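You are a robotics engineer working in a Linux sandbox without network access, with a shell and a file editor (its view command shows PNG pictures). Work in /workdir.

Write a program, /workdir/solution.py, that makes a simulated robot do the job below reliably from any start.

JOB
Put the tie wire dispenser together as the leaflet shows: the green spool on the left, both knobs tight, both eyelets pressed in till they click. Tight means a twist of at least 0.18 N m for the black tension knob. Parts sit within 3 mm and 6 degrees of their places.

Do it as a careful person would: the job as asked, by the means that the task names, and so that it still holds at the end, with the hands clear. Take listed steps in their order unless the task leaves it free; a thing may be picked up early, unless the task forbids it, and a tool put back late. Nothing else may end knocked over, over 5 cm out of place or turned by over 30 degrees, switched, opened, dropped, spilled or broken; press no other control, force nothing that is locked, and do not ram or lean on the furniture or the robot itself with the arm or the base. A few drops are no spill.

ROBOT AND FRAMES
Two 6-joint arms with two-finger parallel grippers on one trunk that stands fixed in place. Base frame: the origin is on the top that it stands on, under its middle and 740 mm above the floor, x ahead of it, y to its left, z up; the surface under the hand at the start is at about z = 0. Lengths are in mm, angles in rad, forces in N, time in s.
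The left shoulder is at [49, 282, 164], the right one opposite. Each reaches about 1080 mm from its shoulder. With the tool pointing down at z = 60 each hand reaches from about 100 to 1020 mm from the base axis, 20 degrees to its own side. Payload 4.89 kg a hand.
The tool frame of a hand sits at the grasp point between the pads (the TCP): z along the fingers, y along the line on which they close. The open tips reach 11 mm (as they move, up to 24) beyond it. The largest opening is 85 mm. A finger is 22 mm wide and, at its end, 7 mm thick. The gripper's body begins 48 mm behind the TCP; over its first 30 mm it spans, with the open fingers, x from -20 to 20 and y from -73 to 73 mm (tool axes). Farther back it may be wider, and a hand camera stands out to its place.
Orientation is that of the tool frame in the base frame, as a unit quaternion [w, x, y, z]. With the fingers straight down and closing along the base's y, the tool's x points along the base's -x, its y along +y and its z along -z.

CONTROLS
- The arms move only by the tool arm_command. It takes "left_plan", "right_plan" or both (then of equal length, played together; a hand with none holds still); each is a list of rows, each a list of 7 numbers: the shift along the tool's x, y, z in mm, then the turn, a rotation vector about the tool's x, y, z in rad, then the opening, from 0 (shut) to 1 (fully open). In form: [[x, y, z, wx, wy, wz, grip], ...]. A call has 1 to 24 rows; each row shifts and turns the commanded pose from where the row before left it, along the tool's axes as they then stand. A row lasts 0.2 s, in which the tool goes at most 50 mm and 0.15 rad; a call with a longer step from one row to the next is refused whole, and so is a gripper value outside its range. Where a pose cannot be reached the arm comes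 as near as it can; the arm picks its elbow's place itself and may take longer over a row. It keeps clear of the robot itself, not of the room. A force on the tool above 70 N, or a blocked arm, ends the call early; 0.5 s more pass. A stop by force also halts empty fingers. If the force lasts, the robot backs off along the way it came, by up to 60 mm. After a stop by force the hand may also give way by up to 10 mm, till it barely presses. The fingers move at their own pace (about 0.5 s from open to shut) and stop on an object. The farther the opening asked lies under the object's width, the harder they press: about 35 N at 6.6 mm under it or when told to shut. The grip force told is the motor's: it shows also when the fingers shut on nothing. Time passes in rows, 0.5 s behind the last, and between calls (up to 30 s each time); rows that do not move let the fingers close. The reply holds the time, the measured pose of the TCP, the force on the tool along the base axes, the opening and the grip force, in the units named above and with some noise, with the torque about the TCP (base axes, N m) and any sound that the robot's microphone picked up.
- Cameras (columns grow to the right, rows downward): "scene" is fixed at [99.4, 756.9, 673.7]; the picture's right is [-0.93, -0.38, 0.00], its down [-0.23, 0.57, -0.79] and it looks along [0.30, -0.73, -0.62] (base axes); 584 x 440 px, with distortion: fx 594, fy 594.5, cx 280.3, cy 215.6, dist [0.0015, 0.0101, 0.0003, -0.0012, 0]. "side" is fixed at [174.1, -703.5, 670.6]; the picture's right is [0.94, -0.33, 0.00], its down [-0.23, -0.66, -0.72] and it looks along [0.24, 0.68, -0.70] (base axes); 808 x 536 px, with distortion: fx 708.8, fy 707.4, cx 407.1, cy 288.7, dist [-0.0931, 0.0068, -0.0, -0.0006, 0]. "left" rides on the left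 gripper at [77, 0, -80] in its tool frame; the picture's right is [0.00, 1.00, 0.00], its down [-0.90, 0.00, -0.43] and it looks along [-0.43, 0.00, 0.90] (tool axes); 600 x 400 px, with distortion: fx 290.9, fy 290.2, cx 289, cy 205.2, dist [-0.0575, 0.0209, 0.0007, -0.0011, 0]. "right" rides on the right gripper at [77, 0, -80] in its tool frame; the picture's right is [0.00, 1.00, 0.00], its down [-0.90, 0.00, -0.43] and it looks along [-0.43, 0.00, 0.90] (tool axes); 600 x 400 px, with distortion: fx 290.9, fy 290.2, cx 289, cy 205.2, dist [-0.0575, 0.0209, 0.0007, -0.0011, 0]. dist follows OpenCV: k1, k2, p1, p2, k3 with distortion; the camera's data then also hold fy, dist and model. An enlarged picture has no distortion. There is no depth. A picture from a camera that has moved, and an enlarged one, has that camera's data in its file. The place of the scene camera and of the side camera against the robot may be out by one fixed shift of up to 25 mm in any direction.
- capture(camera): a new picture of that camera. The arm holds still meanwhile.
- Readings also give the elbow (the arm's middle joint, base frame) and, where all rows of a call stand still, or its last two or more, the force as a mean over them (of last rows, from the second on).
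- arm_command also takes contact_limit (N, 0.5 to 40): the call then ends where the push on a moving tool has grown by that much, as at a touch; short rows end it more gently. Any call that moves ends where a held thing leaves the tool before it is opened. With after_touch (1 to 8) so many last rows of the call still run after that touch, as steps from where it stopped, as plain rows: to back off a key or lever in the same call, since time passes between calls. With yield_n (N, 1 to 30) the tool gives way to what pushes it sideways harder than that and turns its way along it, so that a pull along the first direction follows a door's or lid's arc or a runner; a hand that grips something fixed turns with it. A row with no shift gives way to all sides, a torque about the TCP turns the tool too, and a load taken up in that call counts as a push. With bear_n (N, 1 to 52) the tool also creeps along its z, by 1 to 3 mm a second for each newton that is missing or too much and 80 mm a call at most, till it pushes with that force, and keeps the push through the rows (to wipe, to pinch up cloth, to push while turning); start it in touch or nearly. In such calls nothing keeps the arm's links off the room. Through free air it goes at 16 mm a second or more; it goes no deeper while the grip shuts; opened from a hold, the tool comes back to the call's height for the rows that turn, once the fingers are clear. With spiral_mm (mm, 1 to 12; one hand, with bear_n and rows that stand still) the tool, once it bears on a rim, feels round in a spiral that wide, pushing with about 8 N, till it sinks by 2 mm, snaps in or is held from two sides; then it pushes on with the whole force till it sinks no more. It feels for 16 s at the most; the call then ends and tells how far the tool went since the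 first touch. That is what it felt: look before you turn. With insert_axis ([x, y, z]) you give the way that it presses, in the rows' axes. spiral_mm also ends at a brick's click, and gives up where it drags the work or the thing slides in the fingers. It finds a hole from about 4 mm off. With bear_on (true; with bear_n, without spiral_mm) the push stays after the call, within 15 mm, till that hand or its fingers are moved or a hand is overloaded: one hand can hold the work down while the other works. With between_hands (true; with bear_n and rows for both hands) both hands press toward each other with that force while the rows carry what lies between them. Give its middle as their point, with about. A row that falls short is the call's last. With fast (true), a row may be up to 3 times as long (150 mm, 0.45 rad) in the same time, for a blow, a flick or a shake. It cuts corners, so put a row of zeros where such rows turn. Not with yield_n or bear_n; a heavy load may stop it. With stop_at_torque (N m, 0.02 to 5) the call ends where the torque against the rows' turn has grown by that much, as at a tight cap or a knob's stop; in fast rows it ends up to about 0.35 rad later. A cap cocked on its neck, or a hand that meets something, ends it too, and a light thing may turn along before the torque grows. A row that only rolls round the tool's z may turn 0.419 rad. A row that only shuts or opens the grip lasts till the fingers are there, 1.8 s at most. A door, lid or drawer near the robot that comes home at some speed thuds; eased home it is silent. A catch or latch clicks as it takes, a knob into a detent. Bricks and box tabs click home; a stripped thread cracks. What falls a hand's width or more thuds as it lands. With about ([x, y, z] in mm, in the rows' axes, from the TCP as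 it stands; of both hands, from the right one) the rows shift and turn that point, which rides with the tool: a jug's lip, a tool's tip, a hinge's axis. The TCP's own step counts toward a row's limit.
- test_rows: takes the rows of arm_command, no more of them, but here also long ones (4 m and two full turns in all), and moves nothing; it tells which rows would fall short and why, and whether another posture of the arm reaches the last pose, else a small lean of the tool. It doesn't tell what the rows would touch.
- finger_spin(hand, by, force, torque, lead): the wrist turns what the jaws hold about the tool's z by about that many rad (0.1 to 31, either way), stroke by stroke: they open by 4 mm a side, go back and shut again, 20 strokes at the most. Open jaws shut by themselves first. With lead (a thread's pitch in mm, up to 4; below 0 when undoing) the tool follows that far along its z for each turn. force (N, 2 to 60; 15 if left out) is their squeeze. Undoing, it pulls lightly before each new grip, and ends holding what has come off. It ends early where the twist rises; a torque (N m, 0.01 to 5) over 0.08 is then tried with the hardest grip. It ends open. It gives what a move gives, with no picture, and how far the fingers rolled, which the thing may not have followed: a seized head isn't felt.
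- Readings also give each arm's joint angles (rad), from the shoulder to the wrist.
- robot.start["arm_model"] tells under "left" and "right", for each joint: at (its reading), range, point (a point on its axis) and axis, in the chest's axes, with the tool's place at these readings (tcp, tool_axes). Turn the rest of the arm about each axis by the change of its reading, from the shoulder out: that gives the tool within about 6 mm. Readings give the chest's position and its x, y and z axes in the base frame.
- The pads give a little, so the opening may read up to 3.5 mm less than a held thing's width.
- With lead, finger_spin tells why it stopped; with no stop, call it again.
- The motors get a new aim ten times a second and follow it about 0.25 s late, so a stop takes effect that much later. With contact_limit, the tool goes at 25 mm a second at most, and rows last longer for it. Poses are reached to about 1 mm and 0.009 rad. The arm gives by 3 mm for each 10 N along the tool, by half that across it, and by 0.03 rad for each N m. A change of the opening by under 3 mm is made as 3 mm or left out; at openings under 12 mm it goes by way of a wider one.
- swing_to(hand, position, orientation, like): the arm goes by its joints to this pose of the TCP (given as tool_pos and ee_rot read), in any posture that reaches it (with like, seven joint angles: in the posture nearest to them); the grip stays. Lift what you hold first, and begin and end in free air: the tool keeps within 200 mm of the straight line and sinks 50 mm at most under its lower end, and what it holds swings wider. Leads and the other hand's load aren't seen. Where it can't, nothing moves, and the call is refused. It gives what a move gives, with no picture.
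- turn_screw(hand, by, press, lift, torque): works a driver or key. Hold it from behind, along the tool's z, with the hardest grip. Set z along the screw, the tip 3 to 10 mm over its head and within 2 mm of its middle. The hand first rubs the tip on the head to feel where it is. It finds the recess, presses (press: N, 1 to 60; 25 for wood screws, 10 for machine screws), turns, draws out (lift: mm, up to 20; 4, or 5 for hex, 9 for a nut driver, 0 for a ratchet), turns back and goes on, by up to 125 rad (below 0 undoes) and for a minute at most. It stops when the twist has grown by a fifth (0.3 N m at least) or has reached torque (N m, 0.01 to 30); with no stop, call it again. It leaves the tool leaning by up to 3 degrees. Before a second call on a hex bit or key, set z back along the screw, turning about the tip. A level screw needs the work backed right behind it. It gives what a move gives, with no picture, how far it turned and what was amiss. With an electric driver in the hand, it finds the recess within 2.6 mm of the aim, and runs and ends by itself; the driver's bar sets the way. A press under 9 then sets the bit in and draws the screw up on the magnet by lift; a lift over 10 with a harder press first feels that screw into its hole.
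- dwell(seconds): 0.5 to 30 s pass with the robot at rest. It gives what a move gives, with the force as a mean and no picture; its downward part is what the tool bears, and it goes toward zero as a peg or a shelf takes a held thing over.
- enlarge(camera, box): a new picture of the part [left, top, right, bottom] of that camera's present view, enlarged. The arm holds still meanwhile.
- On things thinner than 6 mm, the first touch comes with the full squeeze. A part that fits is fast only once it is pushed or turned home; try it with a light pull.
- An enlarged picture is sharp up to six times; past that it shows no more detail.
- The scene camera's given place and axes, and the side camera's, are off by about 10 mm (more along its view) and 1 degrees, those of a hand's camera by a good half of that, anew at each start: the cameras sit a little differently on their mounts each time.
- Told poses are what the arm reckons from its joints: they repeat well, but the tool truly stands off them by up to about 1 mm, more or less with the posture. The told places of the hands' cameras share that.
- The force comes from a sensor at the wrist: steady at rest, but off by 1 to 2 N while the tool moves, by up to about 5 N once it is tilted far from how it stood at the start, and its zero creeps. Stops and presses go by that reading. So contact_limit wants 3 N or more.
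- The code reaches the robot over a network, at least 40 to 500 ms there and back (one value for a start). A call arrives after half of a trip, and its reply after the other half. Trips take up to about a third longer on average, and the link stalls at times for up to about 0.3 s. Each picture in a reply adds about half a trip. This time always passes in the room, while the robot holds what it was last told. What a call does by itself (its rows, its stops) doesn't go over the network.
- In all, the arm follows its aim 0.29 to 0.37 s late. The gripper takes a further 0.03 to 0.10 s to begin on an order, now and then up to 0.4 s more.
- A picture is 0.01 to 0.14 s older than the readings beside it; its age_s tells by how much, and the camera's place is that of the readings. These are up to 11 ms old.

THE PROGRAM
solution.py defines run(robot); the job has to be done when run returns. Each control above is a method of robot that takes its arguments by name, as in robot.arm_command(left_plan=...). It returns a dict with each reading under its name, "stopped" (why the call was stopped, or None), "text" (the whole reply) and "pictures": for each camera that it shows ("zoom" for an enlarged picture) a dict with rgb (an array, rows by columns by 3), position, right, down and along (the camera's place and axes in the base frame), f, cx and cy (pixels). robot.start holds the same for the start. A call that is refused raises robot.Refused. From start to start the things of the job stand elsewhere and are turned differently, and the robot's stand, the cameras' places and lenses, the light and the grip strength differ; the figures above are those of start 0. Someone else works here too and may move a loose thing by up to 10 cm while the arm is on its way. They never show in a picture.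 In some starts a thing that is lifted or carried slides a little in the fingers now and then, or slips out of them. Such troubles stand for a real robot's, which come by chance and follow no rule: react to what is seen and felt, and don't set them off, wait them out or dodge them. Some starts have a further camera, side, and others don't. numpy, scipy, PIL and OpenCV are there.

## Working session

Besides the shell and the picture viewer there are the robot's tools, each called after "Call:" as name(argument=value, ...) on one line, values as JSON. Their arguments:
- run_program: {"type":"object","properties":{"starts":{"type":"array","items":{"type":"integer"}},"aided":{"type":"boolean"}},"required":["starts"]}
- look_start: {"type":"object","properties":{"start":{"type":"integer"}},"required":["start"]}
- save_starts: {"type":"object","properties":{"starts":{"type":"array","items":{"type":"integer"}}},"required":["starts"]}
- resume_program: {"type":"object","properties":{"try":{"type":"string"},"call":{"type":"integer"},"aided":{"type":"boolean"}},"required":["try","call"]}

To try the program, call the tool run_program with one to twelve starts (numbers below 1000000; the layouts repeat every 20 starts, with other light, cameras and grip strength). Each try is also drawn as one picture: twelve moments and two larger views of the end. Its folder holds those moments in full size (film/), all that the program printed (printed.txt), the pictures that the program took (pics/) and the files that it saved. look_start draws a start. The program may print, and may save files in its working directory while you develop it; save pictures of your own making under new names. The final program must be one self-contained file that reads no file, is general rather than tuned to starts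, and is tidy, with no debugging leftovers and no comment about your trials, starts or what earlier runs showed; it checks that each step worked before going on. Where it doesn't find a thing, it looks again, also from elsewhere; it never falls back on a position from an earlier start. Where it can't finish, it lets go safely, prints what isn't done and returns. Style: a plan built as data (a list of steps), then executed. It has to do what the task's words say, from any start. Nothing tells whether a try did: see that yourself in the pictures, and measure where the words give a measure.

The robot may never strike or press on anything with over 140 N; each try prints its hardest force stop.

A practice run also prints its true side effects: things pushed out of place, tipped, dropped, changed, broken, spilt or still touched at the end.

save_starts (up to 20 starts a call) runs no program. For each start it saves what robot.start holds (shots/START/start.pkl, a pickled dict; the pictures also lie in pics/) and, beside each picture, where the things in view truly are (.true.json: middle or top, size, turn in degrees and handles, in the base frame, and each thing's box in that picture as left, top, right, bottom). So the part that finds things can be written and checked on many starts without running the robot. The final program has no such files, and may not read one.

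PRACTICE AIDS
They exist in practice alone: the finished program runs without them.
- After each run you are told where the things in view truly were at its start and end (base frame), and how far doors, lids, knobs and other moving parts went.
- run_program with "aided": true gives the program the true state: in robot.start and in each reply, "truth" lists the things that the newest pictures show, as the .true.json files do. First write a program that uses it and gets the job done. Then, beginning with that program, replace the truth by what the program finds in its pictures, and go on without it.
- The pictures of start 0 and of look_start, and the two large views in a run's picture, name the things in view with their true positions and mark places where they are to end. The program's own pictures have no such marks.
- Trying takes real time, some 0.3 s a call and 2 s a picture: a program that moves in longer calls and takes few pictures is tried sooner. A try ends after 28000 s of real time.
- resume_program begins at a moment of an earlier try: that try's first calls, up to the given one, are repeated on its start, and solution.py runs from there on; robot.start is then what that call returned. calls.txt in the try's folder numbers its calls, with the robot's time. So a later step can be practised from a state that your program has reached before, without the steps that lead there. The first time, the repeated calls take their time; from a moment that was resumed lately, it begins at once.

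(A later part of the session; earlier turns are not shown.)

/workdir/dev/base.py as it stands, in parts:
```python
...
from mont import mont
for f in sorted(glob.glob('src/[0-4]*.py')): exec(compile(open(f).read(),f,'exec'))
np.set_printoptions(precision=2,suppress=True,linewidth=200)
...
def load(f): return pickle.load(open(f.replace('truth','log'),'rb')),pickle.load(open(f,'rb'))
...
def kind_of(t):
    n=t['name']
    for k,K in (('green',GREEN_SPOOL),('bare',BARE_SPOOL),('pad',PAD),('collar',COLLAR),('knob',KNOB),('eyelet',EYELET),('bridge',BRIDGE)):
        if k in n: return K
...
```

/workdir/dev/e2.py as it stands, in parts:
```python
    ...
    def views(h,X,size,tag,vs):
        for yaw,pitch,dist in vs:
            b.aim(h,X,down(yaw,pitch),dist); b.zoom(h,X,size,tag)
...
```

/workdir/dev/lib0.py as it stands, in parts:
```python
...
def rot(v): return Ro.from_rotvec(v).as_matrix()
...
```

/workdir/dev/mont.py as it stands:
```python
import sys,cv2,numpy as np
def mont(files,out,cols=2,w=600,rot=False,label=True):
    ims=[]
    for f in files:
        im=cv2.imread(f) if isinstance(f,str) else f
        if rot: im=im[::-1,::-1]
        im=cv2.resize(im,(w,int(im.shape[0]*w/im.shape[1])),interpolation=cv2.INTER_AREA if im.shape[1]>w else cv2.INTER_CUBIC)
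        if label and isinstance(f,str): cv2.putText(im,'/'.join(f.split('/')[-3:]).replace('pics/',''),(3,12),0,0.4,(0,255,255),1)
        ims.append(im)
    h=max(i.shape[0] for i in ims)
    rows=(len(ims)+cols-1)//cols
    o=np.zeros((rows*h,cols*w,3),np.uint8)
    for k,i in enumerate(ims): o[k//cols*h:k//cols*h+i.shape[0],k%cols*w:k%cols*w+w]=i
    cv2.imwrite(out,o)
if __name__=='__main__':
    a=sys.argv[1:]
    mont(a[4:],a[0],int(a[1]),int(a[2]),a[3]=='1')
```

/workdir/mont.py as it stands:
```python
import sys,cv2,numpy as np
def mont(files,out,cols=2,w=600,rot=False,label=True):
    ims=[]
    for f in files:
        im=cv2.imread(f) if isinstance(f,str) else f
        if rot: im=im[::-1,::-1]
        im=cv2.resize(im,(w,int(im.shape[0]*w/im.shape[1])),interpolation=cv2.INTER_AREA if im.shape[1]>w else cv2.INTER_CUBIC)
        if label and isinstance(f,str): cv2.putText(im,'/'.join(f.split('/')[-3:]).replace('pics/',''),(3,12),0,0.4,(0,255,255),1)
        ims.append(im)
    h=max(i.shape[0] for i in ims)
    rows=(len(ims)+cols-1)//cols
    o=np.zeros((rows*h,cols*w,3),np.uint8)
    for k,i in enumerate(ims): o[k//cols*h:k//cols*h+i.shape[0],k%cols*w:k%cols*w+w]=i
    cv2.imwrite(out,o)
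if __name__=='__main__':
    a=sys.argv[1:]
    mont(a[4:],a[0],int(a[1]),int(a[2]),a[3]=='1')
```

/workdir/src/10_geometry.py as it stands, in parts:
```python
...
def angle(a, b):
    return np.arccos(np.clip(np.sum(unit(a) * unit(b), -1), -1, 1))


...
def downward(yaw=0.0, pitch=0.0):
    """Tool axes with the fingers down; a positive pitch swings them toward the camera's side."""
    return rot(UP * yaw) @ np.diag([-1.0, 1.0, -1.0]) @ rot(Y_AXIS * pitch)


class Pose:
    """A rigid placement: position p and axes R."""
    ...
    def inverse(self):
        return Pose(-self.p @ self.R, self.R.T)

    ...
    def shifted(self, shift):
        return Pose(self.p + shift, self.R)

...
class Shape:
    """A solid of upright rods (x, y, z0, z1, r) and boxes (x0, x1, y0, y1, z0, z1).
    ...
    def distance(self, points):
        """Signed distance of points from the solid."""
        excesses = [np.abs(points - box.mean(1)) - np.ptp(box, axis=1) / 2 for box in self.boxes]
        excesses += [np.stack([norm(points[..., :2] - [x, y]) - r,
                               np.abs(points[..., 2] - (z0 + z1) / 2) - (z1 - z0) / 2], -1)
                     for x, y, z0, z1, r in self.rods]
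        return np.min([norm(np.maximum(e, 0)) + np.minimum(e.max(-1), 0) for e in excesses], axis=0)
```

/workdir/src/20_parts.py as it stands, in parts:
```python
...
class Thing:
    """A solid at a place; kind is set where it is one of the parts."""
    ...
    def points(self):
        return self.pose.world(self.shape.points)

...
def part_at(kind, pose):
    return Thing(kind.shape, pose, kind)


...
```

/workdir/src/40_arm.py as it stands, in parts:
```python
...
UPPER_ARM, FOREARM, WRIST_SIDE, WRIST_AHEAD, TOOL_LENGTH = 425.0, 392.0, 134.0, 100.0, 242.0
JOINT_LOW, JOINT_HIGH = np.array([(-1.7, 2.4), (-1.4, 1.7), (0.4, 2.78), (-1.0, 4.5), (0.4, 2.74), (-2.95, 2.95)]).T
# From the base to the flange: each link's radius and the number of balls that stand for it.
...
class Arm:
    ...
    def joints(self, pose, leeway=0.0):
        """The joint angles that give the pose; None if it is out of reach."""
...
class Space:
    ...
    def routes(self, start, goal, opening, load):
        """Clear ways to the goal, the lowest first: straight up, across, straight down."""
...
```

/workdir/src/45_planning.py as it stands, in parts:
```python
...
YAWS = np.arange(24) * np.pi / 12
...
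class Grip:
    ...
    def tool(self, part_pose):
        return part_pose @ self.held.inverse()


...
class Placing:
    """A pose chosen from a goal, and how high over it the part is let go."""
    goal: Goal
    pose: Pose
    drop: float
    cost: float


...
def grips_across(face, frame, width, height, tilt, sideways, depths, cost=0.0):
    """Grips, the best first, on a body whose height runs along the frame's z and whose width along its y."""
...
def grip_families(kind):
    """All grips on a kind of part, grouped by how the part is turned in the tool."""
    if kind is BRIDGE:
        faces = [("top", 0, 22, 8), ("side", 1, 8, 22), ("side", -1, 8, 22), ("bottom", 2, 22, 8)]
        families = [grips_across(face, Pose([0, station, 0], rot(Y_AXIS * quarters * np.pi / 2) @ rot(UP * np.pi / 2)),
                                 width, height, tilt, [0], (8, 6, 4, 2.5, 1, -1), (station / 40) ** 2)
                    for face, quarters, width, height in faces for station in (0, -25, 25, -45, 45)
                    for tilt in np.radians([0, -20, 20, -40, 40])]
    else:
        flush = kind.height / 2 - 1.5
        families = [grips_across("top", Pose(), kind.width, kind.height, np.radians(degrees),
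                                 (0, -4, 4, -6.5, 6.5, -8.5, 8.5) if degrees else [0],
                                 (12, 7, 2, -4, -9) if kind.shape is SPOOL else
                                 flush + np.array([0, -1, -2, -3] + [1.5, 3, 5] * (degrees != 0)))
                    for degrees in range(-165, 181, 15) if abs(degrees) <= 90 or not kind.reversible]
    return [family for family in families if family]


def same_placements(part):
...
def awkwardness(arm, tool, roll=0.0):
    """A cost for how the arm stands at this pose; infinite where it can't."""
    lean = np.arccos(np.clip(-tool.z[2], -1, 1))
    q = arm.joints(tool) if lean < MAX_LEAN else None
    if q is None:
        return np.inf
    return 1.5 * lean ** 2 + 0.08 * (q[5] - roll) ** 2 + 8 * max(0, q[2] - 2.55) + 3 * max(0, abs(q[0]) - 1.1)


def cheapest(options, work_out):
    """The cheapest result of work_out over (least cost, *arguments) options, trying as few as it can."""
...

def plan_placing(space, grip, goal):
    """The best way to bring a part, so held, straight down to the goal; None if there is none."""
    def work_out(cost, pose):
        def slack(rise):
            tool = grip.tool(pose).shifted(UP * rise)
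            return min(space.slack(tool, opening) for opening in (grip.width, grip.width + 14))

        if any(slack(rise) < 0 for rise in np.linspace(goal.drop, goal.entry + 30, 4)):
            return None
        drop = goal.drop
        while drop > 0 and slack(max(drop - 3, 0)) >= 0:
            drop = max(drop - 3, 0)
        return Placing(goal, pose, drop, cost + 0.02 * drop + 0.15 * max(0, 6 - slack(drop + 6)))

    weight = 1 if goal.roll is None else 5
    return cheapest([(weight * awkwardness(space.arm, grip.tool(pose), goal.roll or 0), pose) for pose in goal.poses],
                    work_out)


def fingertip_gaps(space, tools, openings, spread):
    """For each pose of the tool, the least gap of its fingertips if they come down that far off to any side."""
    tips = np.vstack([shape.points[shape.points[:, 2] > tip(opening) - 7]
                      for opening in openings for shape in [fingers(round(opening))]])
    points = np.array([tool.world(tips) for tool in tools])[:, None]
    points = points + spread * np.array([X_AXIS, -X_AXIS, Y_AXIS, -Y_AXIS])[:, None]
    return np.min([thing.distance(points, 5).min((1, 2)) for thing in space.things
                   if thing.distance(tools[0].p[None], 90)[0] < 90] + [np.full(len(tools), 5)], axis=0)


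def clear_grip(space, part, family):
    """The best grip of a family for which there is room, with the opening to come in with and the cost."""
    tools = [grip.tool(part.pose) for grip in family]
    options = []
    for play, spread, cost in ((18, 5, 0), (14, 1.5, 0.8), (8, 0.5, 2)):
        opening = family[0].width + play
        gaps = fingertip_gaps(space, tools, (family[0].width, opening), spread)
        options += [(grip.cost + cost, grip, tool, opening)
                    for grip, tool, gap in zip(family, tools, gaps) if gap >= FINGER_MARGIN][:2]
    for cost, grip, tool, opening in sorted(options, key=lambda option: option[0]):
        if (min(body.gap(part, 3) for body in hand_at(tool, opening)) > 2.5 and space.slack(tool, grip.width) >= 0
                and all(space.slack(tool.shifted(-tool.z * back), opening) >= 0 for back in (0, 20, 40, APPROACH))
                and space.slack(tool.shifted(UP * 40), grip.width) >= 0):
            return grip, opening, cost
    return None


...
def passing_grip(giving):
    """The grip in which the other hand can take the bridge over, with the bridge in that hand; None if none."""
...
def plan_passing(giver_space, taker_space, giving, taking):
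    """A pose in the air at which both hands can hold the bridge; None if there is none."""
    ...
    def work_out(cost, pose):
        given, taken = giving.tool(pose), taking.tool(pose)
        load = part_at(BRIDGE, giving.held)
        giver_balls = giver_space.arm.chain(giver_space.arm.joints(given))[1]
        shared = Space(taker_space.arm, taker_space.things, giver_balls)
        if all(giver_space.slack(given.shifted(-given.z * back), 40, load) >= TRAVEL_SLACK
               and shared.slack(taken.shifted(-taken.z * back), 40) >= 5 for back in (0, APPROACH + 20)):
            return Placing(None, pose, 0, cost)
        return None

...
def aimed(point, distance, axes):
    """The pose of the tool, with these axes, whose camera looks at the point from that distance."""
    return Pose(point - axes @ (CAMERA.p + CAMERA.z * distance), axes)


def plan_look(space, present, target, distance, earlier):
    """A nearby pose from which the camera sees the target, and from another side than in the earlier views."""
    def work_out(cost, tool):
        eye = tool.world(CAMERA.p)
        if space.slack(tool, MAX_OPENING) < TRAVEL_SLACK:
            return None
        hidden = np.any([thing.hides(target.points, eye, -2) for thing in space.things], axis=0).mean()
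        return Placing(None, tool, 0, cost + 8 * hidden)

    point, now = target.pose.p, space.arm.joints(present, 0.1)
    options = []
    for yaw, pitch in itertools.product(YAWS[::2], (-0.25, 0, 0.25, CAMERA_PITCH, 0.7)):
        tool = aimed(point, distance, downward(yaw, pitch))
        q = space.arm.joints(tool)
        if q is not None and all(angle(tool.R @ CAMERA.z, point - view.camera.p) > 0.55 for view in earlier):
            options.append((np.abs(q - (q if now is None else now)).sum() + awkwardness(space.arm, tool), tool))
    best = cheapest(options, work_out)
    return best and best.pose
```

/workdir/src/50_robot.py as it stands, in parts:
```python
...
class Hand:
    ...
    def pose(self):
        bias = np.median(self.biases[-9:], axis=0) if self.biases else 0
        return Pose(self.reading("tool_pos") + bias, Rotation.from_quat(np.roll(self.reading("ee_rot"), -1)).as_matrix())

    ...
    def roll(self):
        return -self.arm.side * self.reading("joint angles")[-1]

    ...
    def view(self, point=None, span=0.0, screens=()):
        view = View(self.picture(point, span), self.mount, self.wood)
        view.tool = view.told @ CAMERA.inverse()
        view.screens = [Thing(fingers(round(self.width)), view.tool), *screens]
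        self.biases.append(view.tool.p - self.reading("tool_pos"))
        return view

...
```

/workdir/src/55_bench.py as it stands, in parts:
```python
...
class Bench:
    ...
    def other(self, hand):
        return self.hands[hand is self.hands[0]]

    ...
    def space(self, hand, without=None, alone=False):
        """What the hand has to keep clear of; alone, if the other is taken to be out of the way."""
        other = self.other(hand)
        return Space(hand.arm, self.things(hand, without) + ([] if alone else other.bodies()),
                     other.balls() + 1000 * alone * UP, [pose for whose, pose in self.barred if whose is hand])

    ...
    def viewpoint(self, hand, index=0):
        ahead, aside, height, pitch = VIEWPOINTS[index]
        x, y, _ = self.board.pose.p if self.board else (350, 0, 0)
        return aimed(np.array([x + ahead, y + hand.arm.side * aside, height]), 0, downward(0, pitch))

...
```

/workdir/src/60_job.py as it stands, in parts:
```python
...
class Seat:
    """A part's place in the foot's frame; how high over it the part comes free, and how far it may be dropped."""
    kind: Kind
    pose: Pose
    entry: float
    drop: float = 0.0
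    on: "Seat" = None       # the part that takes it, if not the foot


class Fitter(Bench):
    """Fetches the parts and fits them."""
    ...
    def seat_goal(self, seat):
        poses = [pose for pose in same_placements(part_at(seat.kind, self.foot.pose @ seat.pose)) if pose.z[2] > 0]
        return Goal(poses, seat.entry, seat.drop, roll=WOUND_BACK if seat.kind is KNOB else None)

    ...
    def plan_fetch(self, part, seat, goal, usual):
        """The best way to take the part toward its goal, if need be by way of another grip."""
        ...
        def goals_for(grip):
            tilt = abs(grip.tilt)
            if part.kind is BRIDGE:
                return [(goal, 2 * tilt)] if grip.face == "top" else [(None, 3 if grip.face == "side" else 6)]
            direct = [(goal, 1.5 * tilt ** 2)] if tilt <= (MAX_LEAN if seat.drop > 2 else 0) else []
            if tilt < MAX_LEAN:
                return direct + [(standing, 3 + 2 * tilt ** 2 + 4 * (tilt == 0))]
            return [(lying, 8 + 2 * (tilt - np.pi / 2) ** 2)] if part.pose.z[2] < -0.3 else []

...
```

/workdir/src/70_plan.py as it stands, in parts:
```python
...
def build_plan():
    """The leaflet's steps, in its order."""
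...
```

```bash
cd /workdir && sed -i "s#src/\[0-4\]\*.py#src/*.py#" dev/base.py && cat > dev/p1.py <<'EOF'
exec(open('dev/base.py').read())
import json
class R: pass
def truth(s):
    th={}
    for f in sorted(glob.glob(f'shots/{s}/pics/*.true.json')):
        for t in json.load(open(f))['things']: th[t['name'],tuple(t['centre'])]=t
    return list(th.values())
def setpose(h,P):
    q=h.arm.joints(P,.1); r=h.readings; n=h.name
    r[n+'_tool_pos']=P.p; r[n+'_ee_rot']=np.roll(Rotation.from_matrix(P.R).as_quat(),1); r[n+'_joint angles']=np.insert(q*[1,1,1,1,1,-h.arm.side],2,0)
def world(s,rng):
    robot=R(); robot.start=pickle.load(open(f'shots/{s}/start.pkl','rb')); b=Fitter(robot); T=truth(s)
    F=[t for t in T if 'foot' in t['name']][0]['centre']; b.foot=Thing(FOOT,Pose([F[0],F[1],14])); b.board=Thing(BOARD,b.foot.pose)
    for h in b.hands: h.foot=b.foot; setpose(h,b.viewpoint(h))
    lf=[t for t in T if 'leaflet' in t['name']][0]
    b.clutter=[Thing(LEAFLET,Pose([lf['centre'][0]-96.5,lf['centre'][1],0],rot(UP*np.radians(lf['yaw']+90))@rot(Y_AXIS*SHEET_LEAN))),
       Thing(Shape(boxes=[(-109,109,-127,127,0,45),(-84,84,-102,102,0,130)],spacing=20),Pose([F[0]-21,F[1]+580,0]))]
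    sup=[b.fixtures[0],b.board]
    for t in T:
        K=kind_of(t)
        if not K: continue
        c=np.array(t['centre'],float); tl=np.radians(t['tilt']%180); best=None
        if K is BRIDGE: cands=[Pose(c,rot(UP*np.radians(t['yaw']+90))@rot(X_AXIS*p)@rot(Y_AXIS*sg*tl)) for sg in(1,-1) for p in (np.arange(-.16,.17,.04) if tl else [0])]; cands=[P@Pose([0,0,25]) for P in cands]
        else: cands=[Pose(c,rot(UP*a)@rot(Y_AXIS*tl))@Pose([0,0,{KNOB:2.5,EYELET:3.5}.get(K,0)]) for a in YAWS+rng.uniform(0,.26)]; rng.shuffle(cands)
        g=lambda P:min(x.distance(K.shape.points@P.R.T+P.p).min() for x in sup)
        P=max(cands,key=lambda P:round(min(g(P),0)*2))
        if g(P)>-4 or K is BRIDGE: P=P.shifted(UP*(.2-g(P)))
        p=part_at(K,P); b.loose.append(p)
    return b
def go(b,h,goal,tag):
    t0=time.time(); r=next(b.space(h).routes(h.pose,goal,max(h.width,30),h.load),None)
    if r is None: print('      NO ROUTE',tag)
    setpose(h,goal); return len(r or [])
if __name__=='__main__':
  rng=np.random.default_rng(0)
  for s in map(int,sys.argv[1:]):
    b=world(s,rng); tt=time.time(); rows=0
    for st in build_plan():
        if st.action not in (Fitter.slide_on,Fitter.set_in,Fitter.start_thread): continue
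        seat=st.seat; goal=b.seat_goal(seat); t0=time.time()
        part=next((p for p in b.loose if p.kind is seat.kind),None)
        if part is None: print(s,st.name,'absent'); b.filled.append(seat); continue
        for rep in range(3):
            h=b.hands[int(part.pose.p[1]<0)]; setpose(b.other(h),b.viewpoint(b.other(h))); views=[]; h.readings[h.name+'_grip_width']=85
            for i in range(2):
                P=plan_look(b.space(h,part),h.pose,part,195+part.kind.shape.radius,views)
                if P is None: print(s,st.name,'NO LOOK'); break
                rows+=go(b,h,P,'look'); v=R(); v.camera=P@CAMERA; views.append(v)
            try: pk=b.plan_fetch(part,seat,goal,h)
            except Mishap as e: print(s,st.name,'FAIL',part.pose.p,part.pose.z,round(time.time()-t0,1)); b.loose.remove(part); break
            h2=pk.hand; setpose(b.other(h2),b.viewpoint(b.other(h2))); tool=pk.grip.tool(pk.part.pose); g=pk.grip
            h2.readings[h2.name+'_grip_width']=pk.opening; rows+=go(b,h2,tool.shifted(-tool.z*APPROACH),'pre'); b.loose.remove(part)
            h2.kind,h2.grip=part.kind,g; h2.readings[h2.name+'_grip_width']=g.width; setpose(h2,tool.shifted(UP*40))
            way='direct' if pk.goal is goal else 'pass' if pk.goal is None else 'stage'
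            if pk.goal is None:
                tk=passing_grip(g); o=b.other(h2); m=plan_passing(b.space(h2,alone=True),b.space(o,alone=True),g,tk)
                if m is None: print('NO MEETING'); break
                rows+=go(b,h2,g.tool(m.pose),'give'); T=tk.tool(m.pose); rows+=go(b,o,T.shifted(-T.z*APPROACH),'take'); way+=' %s st %.0f %.0f'%(m.pose.p,g.held.inverse().p[1],tk.held.inverse().p[1])
                setpose(o,T); h2.grip=None; setpose(h2,h2.pose.shifted(-h2.pose.z*80)); o.kind,o.grip=BRIDGE,tk; o.readings[o.name+'_grip_width']=22; rows+=go(b,h2,b.viewpoint(h2),'away'); h2=o
            G=pk.goal or goal; pl=plan_placing(b.space(h2),h2.grip,G)
            if pl is None: print(s,st.name,'NO PLACING'); h2.grip=None; break
            T=h2.grip.tool(pl.pose); rows+=go(b,h2,T.shifted(UP*(G.entry+16)),'carry'); h2.grip=None
            if pk.cost>1.5 or way!='direct' or time.time()-t0>4: print(s,st.name[:17].ljust(17),part.pose.p.round(),'tilt %d'%np.degrees(angle(part.pose.z,UP)),h2.name[0] if h2 is not h else '',g.face if part.kind is BRIDGE else '','tau %d lean %d'%(np.degrees(g.tilt),np.degrees(angle(tool.z,-UP))),'gc %.1f play %d cost %.1f drop %d'%(g.cost,pk.opening-g.width,pk.cost,pl.drop),way,'%.1fs'%(time.time()-t0))
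            setpose(h2,T.shifted(UP*(G.entry+45)))
            if G is goal: break
            part=part_at(part.kind,pl.pose); b.loose.insert(0,part)
        b.filled.append(seat)
    print(s,'rows',rows,'cpu',round(time.time()-tt))
EOF
python dev/p1.py 0 1 2 3
```

```text
0 right brake pad   [315. 297.  18.] tilt 0   tau 14 lean 14 gc 1.0 play 18 cost 1.2 drop 12 direct 5.1s
0 left thrust colla [206. 305.  13.] tilt 46   tau 59 lean 27 gc 0.2 play 18 cost 3.0 drop 3 direct 1.1s
0 left knob started [ 189. -202.   11.] tilt 0   tau 0 lean 0 gc 0.0 play 18 cost 1.7 drop 0 direct 0.4s
0 right knob starte [ 203. -318.   16.] tilt 56   tau 59 lean 25 gc 0.1 play 18 cost 7.0 drop 0 stage 1.6s
0 left eyelet set i [ 416. -257.   23.] tilt 89   tau 59 lean 29 gc 0.0 play 18 cost 6.3 drop 0 stage 1.7s
0 rows 599 cpu 14
1 left brake pad    [205. 300.  14.] tilt 27   tau 45 lean 30 gc 0.3 play 18 cost 2.1 drop 0 direct 0.7s
1 rows 480 cpu 6
2 left brake pad    [192. 336.  18.] tilt 0   tau 45 lean 45 gc 0.7 play 18 cost 2.6 drop 0 direct 6.9s
2 right brake pad   [303. 257.  18.] tilt 0   tau 0 lean 0 gc 0.2 play 18 cost 1.1 drop 15 direct 6.8s
2 left knob started [ 137. -285.   11.] tilt 0 l  tau 0 lean 0 gc 0.0 play 18 cost 2.1 drop 0 direct 1.0s
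2 right knob starte [ 180. -361.   25.] tilt 0   tau 45 lean 45 gc 0.1 play 18 cost 5.3 drop 0 stage 1.7s
2 guide bridge      [ 448. -384.   43.] tilt 56  top tau -20 lean 56 gc 0.0 play 18 cost 2.2 drop 0 direct 0.5s
2 left eyelet set i [ 257. -265.   26.] tilt 0   tau 0 lean 0 gc 0.1 play 18 cost 1.6 drop 0 direct 0.3s
2 right eyelet set  [ 290. -416.   26.] tilt 0   tau 0 lean 0 gc 0.1 play 18 cost 1.9 drop 0 direct 0.4s
2 rows 646 cpu 19
3 left brake pad    [122. 246.   4.] tilt 0   tau 29 lean 29 gc 0.9 play 18 cost 2.1 drop 3 direct 6.9s
3 right brake pad   [191. 170.  18.] tilt 0   tau 14 lean 14 gc 1.0 play 18 cost 1.2 drop 12 direct 5.4s
3 right knob starte [ 154. -221.   16.] tilt 59   tau 59 lean 25 gc 0.1 play 18 cost 5.8 drop 1 stage 0.8s
3 rows 595 cpu 16
```

```bash
cd /workdir && python - <<'EOF'
s=open('src/45_planning.py').read()
s=s.replace("8 * max(0, q[2] - 2.55)","8 * max(0, q[2] - 2.7)")
a=s.index('def plan_placing'); b=s.index('def fingertip_gaps')
s=s[:a]+'''def plan_placing(space, grip, goal):
    """The best way to bring a part, so held, straight down to the goal; None if there is none."""
    def slack(pose, rise):
        tool = grip.tool(pose).shifted(UP * rise)
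        return min(space.slack(tool, opening) for opening in (grip.width, grip.width + 14))

    def work_out(cost, pose):
        if any(slack(pose, rise) < 0 for rise in np.linspace(goal.drop, goal.entry + 30, 4)):
            return None
        return Placing(pose, goal.drop, cost + 0.15 * max(0, 6 - slack(pose, goal.drop + 6)))

    weight = 1 if goal.roll is None else 5
    best = cheapest([(weight * awkwardness(space.arm, grip.tool(pose), goal.roll or 0), pose) for pose in goal.poses],
                    work_out)
    while best and best.drop > 0 and slack(best.pose, max(best.drop - 3, 0)) >= 0:
        best.drop = max(best.drop - 3, 0)
    return best


'''+s[b:]
s=s.replace('''    goal: Goal
    pose: Pose
    drop: float''','''    pose: Pose
    drop: float''').replace("Placing(None, ","Placing(")
open('src/45_planning.py','w').write(s)
s=open('src/60_job.py').read()
s=s.replace("direct = [(goal, 1.5 * tilt ** 2)]","direct = [(goal, 0.4 * (tilt > 0) + 1.5 * tilt ** 2)]")
open('src/60_job.py','w').write(s)
EOF
(python dev/p1.py 0 1 2 3 4 5 6 7 8 9 > v/p1a.txt 2>&1 &) ; python dev/p1.py 10 11 12 13 14 15 16 17 18 19 > v/p1b.txt 2>&1; sleep 10; cat v/p1a.txt v/p1b.txt | grep -v "tau 0 lean 0.*direct" | cut -c1-150
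```

```text
10 left brake pad    [197. 325.  12.] tilt 21   tau 45 lean 24 gc 0.3 play 14 cost 2.7 drop 0 direct 1.2s
10 right knob starte [ 196. -317.   11.] tilt 0   tau 29 lean 29 gc 0.0 play 18 cost 4.0 drop 0 stage 0.5s
10 rows 607 cpu 7
11 left brake pad NO LOOK
11 left brake pad    [178. 376.   4.] tilt 0   tau 45 lean 45 gc 0.7 play 18 cost 2.9 drop 0 direct 2.6s
11 left thrust collar FAIL [199.   120.    13.03] [ 0.31 -0.95  0.  ] 5.9
11 right thrust coll [170. 307.   6.] tilt 0   tau 29 lean 29 gc 0.4 play 18 cost 1.6 drop 0 direct 0.6s
11 right knob starte [ 201. -312.   14.] tilt 28   tau 45 lean 30 gc 0.4 play 18 cost 5.1 drop 0 stage 0.7s
11 guide bridge      [ 463. -357.   41.] tilt 65 l side tau 0 lean 23 gc 0.9 play 18 cost 4.2 drop 0 pass [ 370. -150.  250.] st -25 25 0.6s
11 rows 539 cpu 13
12 left brake pad    [278. 462.  18.] tilt 0   tau 14 lean 14 gc 1.0 play 18 cost 1.6 drop 12 direct 2.4s
12 left thrust colla [187. 293.   6.] tilt 0   tau 29 lean 29 gc 0.4 play 18 cost 1.6 drop 0 direct 0.8s
12 right thrust coll [232. 394.  20.] tilt 0   tau 14 lean 14 gc 0.4 play 18 cost 1.5 drop 0 direct 1.2s
12 guide bridge      [ 489. -257.   43.] tilt 56  top tau 0 lean 56 gc 0.8 play 18 cost 2.3 drop 0 direct 0.4s
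12 rows 521 cpu 8
13 right brake pad   [243. 348.  18.] tilt 0   tau 14 lean 14 gc 1.0 play 18 cost 1.6 drop 12 direct 2.1s
13 right knob starte [ 198. -309.   25.] tilt 0   tau 14 lean 14 gc 0.0 play 18 cost 3.5 drop 0 stage 1.0s
13 right eyelet set  [ 252. -319.   26.] tilt 0   tau 14 lean 14 gc 0.0 play 18 cost 3.3 drop 0 stage 0.7s
13 rows 578 cpu 7
14 left thrust colla [200. 336.   6.] tilt 0   tau 45 lean 45 gc 0.5 play 18 cost 2.8 drop 0 direct 2.3s
14 left knob started [ 202. -166.   14.] tilt 27   tau 14 lean 20 gc 0.1 play 18 cost 3.5 drop 0 stage 0.6s
14 right knob starte [ 254. -302.   25.] tilt 0   tau 14 lean 14 gc 0.0 play 18 cost 3.3 drop 0 stage 1.1s
14 guide bridge      [ 301. -415.   23.] tilt 81 l side tau 0 lean 11 gc 0.4 play 18 cost 3.5 drop 0 pass [370.   0. 250.] st 25 -25 0.8s
14 rows 639 cpu 8
Traceback (most recent call last):
  File "/workdir/dev/p1.py", line 38, in <module>
    b=world(s,rng); tt=time.time(); rows=0
  File "/workdir/dev/p1.py", line 14, in world
    F=[t for t in T if 'foot' in t['name']][0]['centre']; b.foot=Thing(FOOT,Pose([F[0],F[1],14])); b.board=Thing(BOARD,b.foot.pose)
      ~~~~~~~~~~~~~~~~~~~~~~~~~~~~~~~~~~~~~^^^
IndexError: list index out of range
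```

```bash
cd /workdir && python - <<'EOF'
s=open('src/45_planning.py').read()
a=s.index('    options = []\n    for yaw, pitch in'); b=s.index('    best = cheapest(options, work_out)\n    return best and')
s=s[:a]+'''    options = []
    for yaw, pitch, farther in itertools.product(YAWS[::2], (-0.25, 0, 0.25, CAMERA_PITCH, 0.7, 0.95), (0, 90)):
        tool = aimed(point, distance + farther, downward(yaw, pitch))
        q = space.arm.joints(tool)
        parallax = min([angle(tool.R @ CAMERA.z, point - view.camera.p) for view in earlier] + [0.58])
        if q is not None and parallax > 0.2:
            options.append((np.abs(q - (q if now is None else now)).sum() + awkwardness(space.arm, tool)
                            + farther / 30 + 25 * (0.58 - parallax), tool))
'''+s[b:]
s=s.replace('''                    for degrees in range(-165, 181, 15) if abs(degrees) <= 90 or not kind.reversible]
''','''                    for degrees in range(-165, 181, 15) if abs(degrees) <= 90 or not kind.reversible]
        lengthwise = Pose([0, 0, kind.height / 2 - kind.stand] * np.array(0.5), np.roll(np.eye(3), 1, axis=0))
        families.append(grips_across("side", lengthwise, kind.height / 2 + kind.stand, 0.8 * kind.width, 0, [0], (6, 3, 0)))
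''')
open('src/45_planning.py','w').write(s)
s=open('src/60_job.py').read()
s=s.replace('''            direct = [(goal, 0.4''','''            if grip.face == "side":
                return [(lying, 12)] if abs(part.pose.z[2]) < 0.7 else []
            direct = [(goal, 0.4''')
open('src/60_job.py','w').write(s)
s=open('src/40_arm.py').read()
s=s.replace("(0.4, 2.78)","(0.4, 2.83)")
open('src/40_arm.py','w').write(s)
s=open('dev/p1.py').read()
s=s.replace("F=[t for t in T if 'foot' in t['name']][0]['centre'];","F=np.array([t for t in T if 'board' in t['name']][0]['centre'])+[10,0,0];")
open('dev/p1.py','w').write(s)
EOF
python -c "
import numpy as np; print(np.roll(np.eye(3),1,axis=0))"
cat v/p1a.txt | grep -v "tau 0 lean 0.*direct" | tail -32| cut -c1-150;  python dev/p1.py 11 15 16 17 18 19 | grep -v "tau 0 lean 0.*direct" | cut -c1-150
```

```text
[[0. 0. 1.]
 [1. 0. 0.]
 [0. 1. 0.]]
4 right brake pad NO LOOK
4 right brake pad   [189. 374.  18.] tilt 0   tau -29 lean 29 gc 0.9 play 18 cost 2.7 drop 3 direct 3.4s
      NO ROUTE pre
4 right knob starte [ 215. -367.   25.] tilt 0   tau 29 lean 29 gc 0.0 play 18 cost 4.0 drop 0 stage 1.4s
4 right knob starte [ 245. -320.   24.] tilt 0   tau 14 lean 14 gc 0.0 play 18 cost 3.3 drop 0 stage 2.0s
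4 right knob starte [ 245. -320.   24.] tilt 0   tau 14 lean 14 gc 0.0 play 18 cost 3.3 drop 0 stage 2.6s
4 guide bridge      [ 440. -371.   41.] tilt 66 l side tau 20 lean 34 gc 0.4 play 18 cost 4.0 drop 0 pass [ 370. -150.  250.] st 31 -25 0.7s
4 rows 649 cpu 13
5 right brake pad   [250. 412.  18.] tilt 0   tau 14 lean 14 gc 1.0 play 18 cost 1.7 drop 12 direct 1.9s
      NO ROUTE pre
5 guide bridge      [ 410. -346.   31.] tilt 74 l side tau 20 lean 27 gc 0.2 play 18 cost 3.5 drop 0 pass [ 370. -150.  250.] st 6 -45 0.3s
5 rows 501 cpu 6
6 left brake pad NO LOOK
6 left brake pad FAIL [155.   354.    13.92] [-0.48  0.02  0.87] 7.8
6 right knob starte [ 153. -305.   16.] tilt 55 l  tau 29 lean 26 gc 0.4 play 18 cost 6.8 drop 0 stage 2.1s
6 rows 562 cpu 13
7 left thrust collar NO LOOK
7 left thrust colla [183. 353.   6.] tilt 0   tau -29 lean 29 gc 0.4 play 18 cost 2.1 drop 0 direct 1.1s
      NO ROUTE pre
7 guide bridge      [ 278. -437.   21.] tilt 82 l side tau 20 lean 25 gc 0.0 play 18 cost 3.3 drop 0 pass [300. 150. 250.] st 6 -45 0.5s
7 left eyelet set i [ 344. -183.   23.] tilt 89   tau 59 lean 29 gc 0.0 play 18 cost 5.9 drop 0 stage 1.5s
7 rows 565 cpu 7
8 right brake pad   [342. 167.  18.] tilt 0   tau 14 lean 14 gc 1.0 play 18 cost 1.8 drop 12 direct 6.8s
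8 guide bridge      [ 485. -305.   26.] tilt 83 l side tau 0 lean 6 gc 0.4 play 18 cost 3.5 drop 0 pass [370. 150. 250.] st 25 -25 0.4s
8 rows 489 cpu 11
Traceback (most recent call last):
  File "/workdir/dev/p1.py", line 38, in <module>
    b=world(s,rng); tt=time.time(); rows=0
  File "/workdir/dev/p1.py", line 14, in world
    F=[t for t in T if 'foot' in t['name']][0]['centre']; b.foot=Thing(FOOT,Pose([F[0],F[1],14])); b.board=Thing(BOARD,b.foot.pose)
      ~~~~~~~~~~~~~~~~~~~~~~~~~~~~~~~~~~~~~^^^
IndexError: list index out of range
11 left brake pad    [178. 376.   4.] tilt 0   tau 45 lean 45 gc 0.7 play 18 cost 2.9 drop 0 direct 2.6s
11 left thrust colla [199. 120.  13.] tilt 89 r  tau 0 lean 29 gc 1.5 play 8 cost 18.0 drop 0 stage 7.7s
11 left thrust colla [375. 230.  27.] tilt 89   tau -45 lean 45 gc 0.0 play 18 cost 2.3 drop 6 direct 8.1s
11 right thrust coll [170. 307.   6.] tilt 0   tau 29 lean 29 gc 0.4 play 18 cost 1.6 drop 0 direct 0.6s
11 right knob starte [ 201. -312.   14.] tilt 28   tau 45 lean 23 gc 0.4 play 18 cost 4.9 drop 0 stage 0.7s
11 guide bridge      [ 463. -357.   41.] tilt 65 l side tau 0 lean 23 gc 0.9 play 18 cost 4.2 drop 0 pass [ 370. -150.  250.] st -25 25 0.6s
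11 rows 656 cpu 15Traceback (most recent call last):
  File "/workdir/dev/p1.py", line 38, in <module>
    b=world(s,rng); tt=time.time(); rows=0
  File "/workdir/dev/p1.py", line 14, in world
    F=np.array([t for t in T if 'board' in t['name']][0]['centre'])+[10,0,0]; b.foot=Thing(FOOT,Pose([F[0],F[1],14])); b.board=Thing(BOARD,b.foot.pose)
               ~~~~~~~~~~~~~~~~~~~~~~~~~~~~~~~~~~~~~~^^^
IndexError: list index out of range
```

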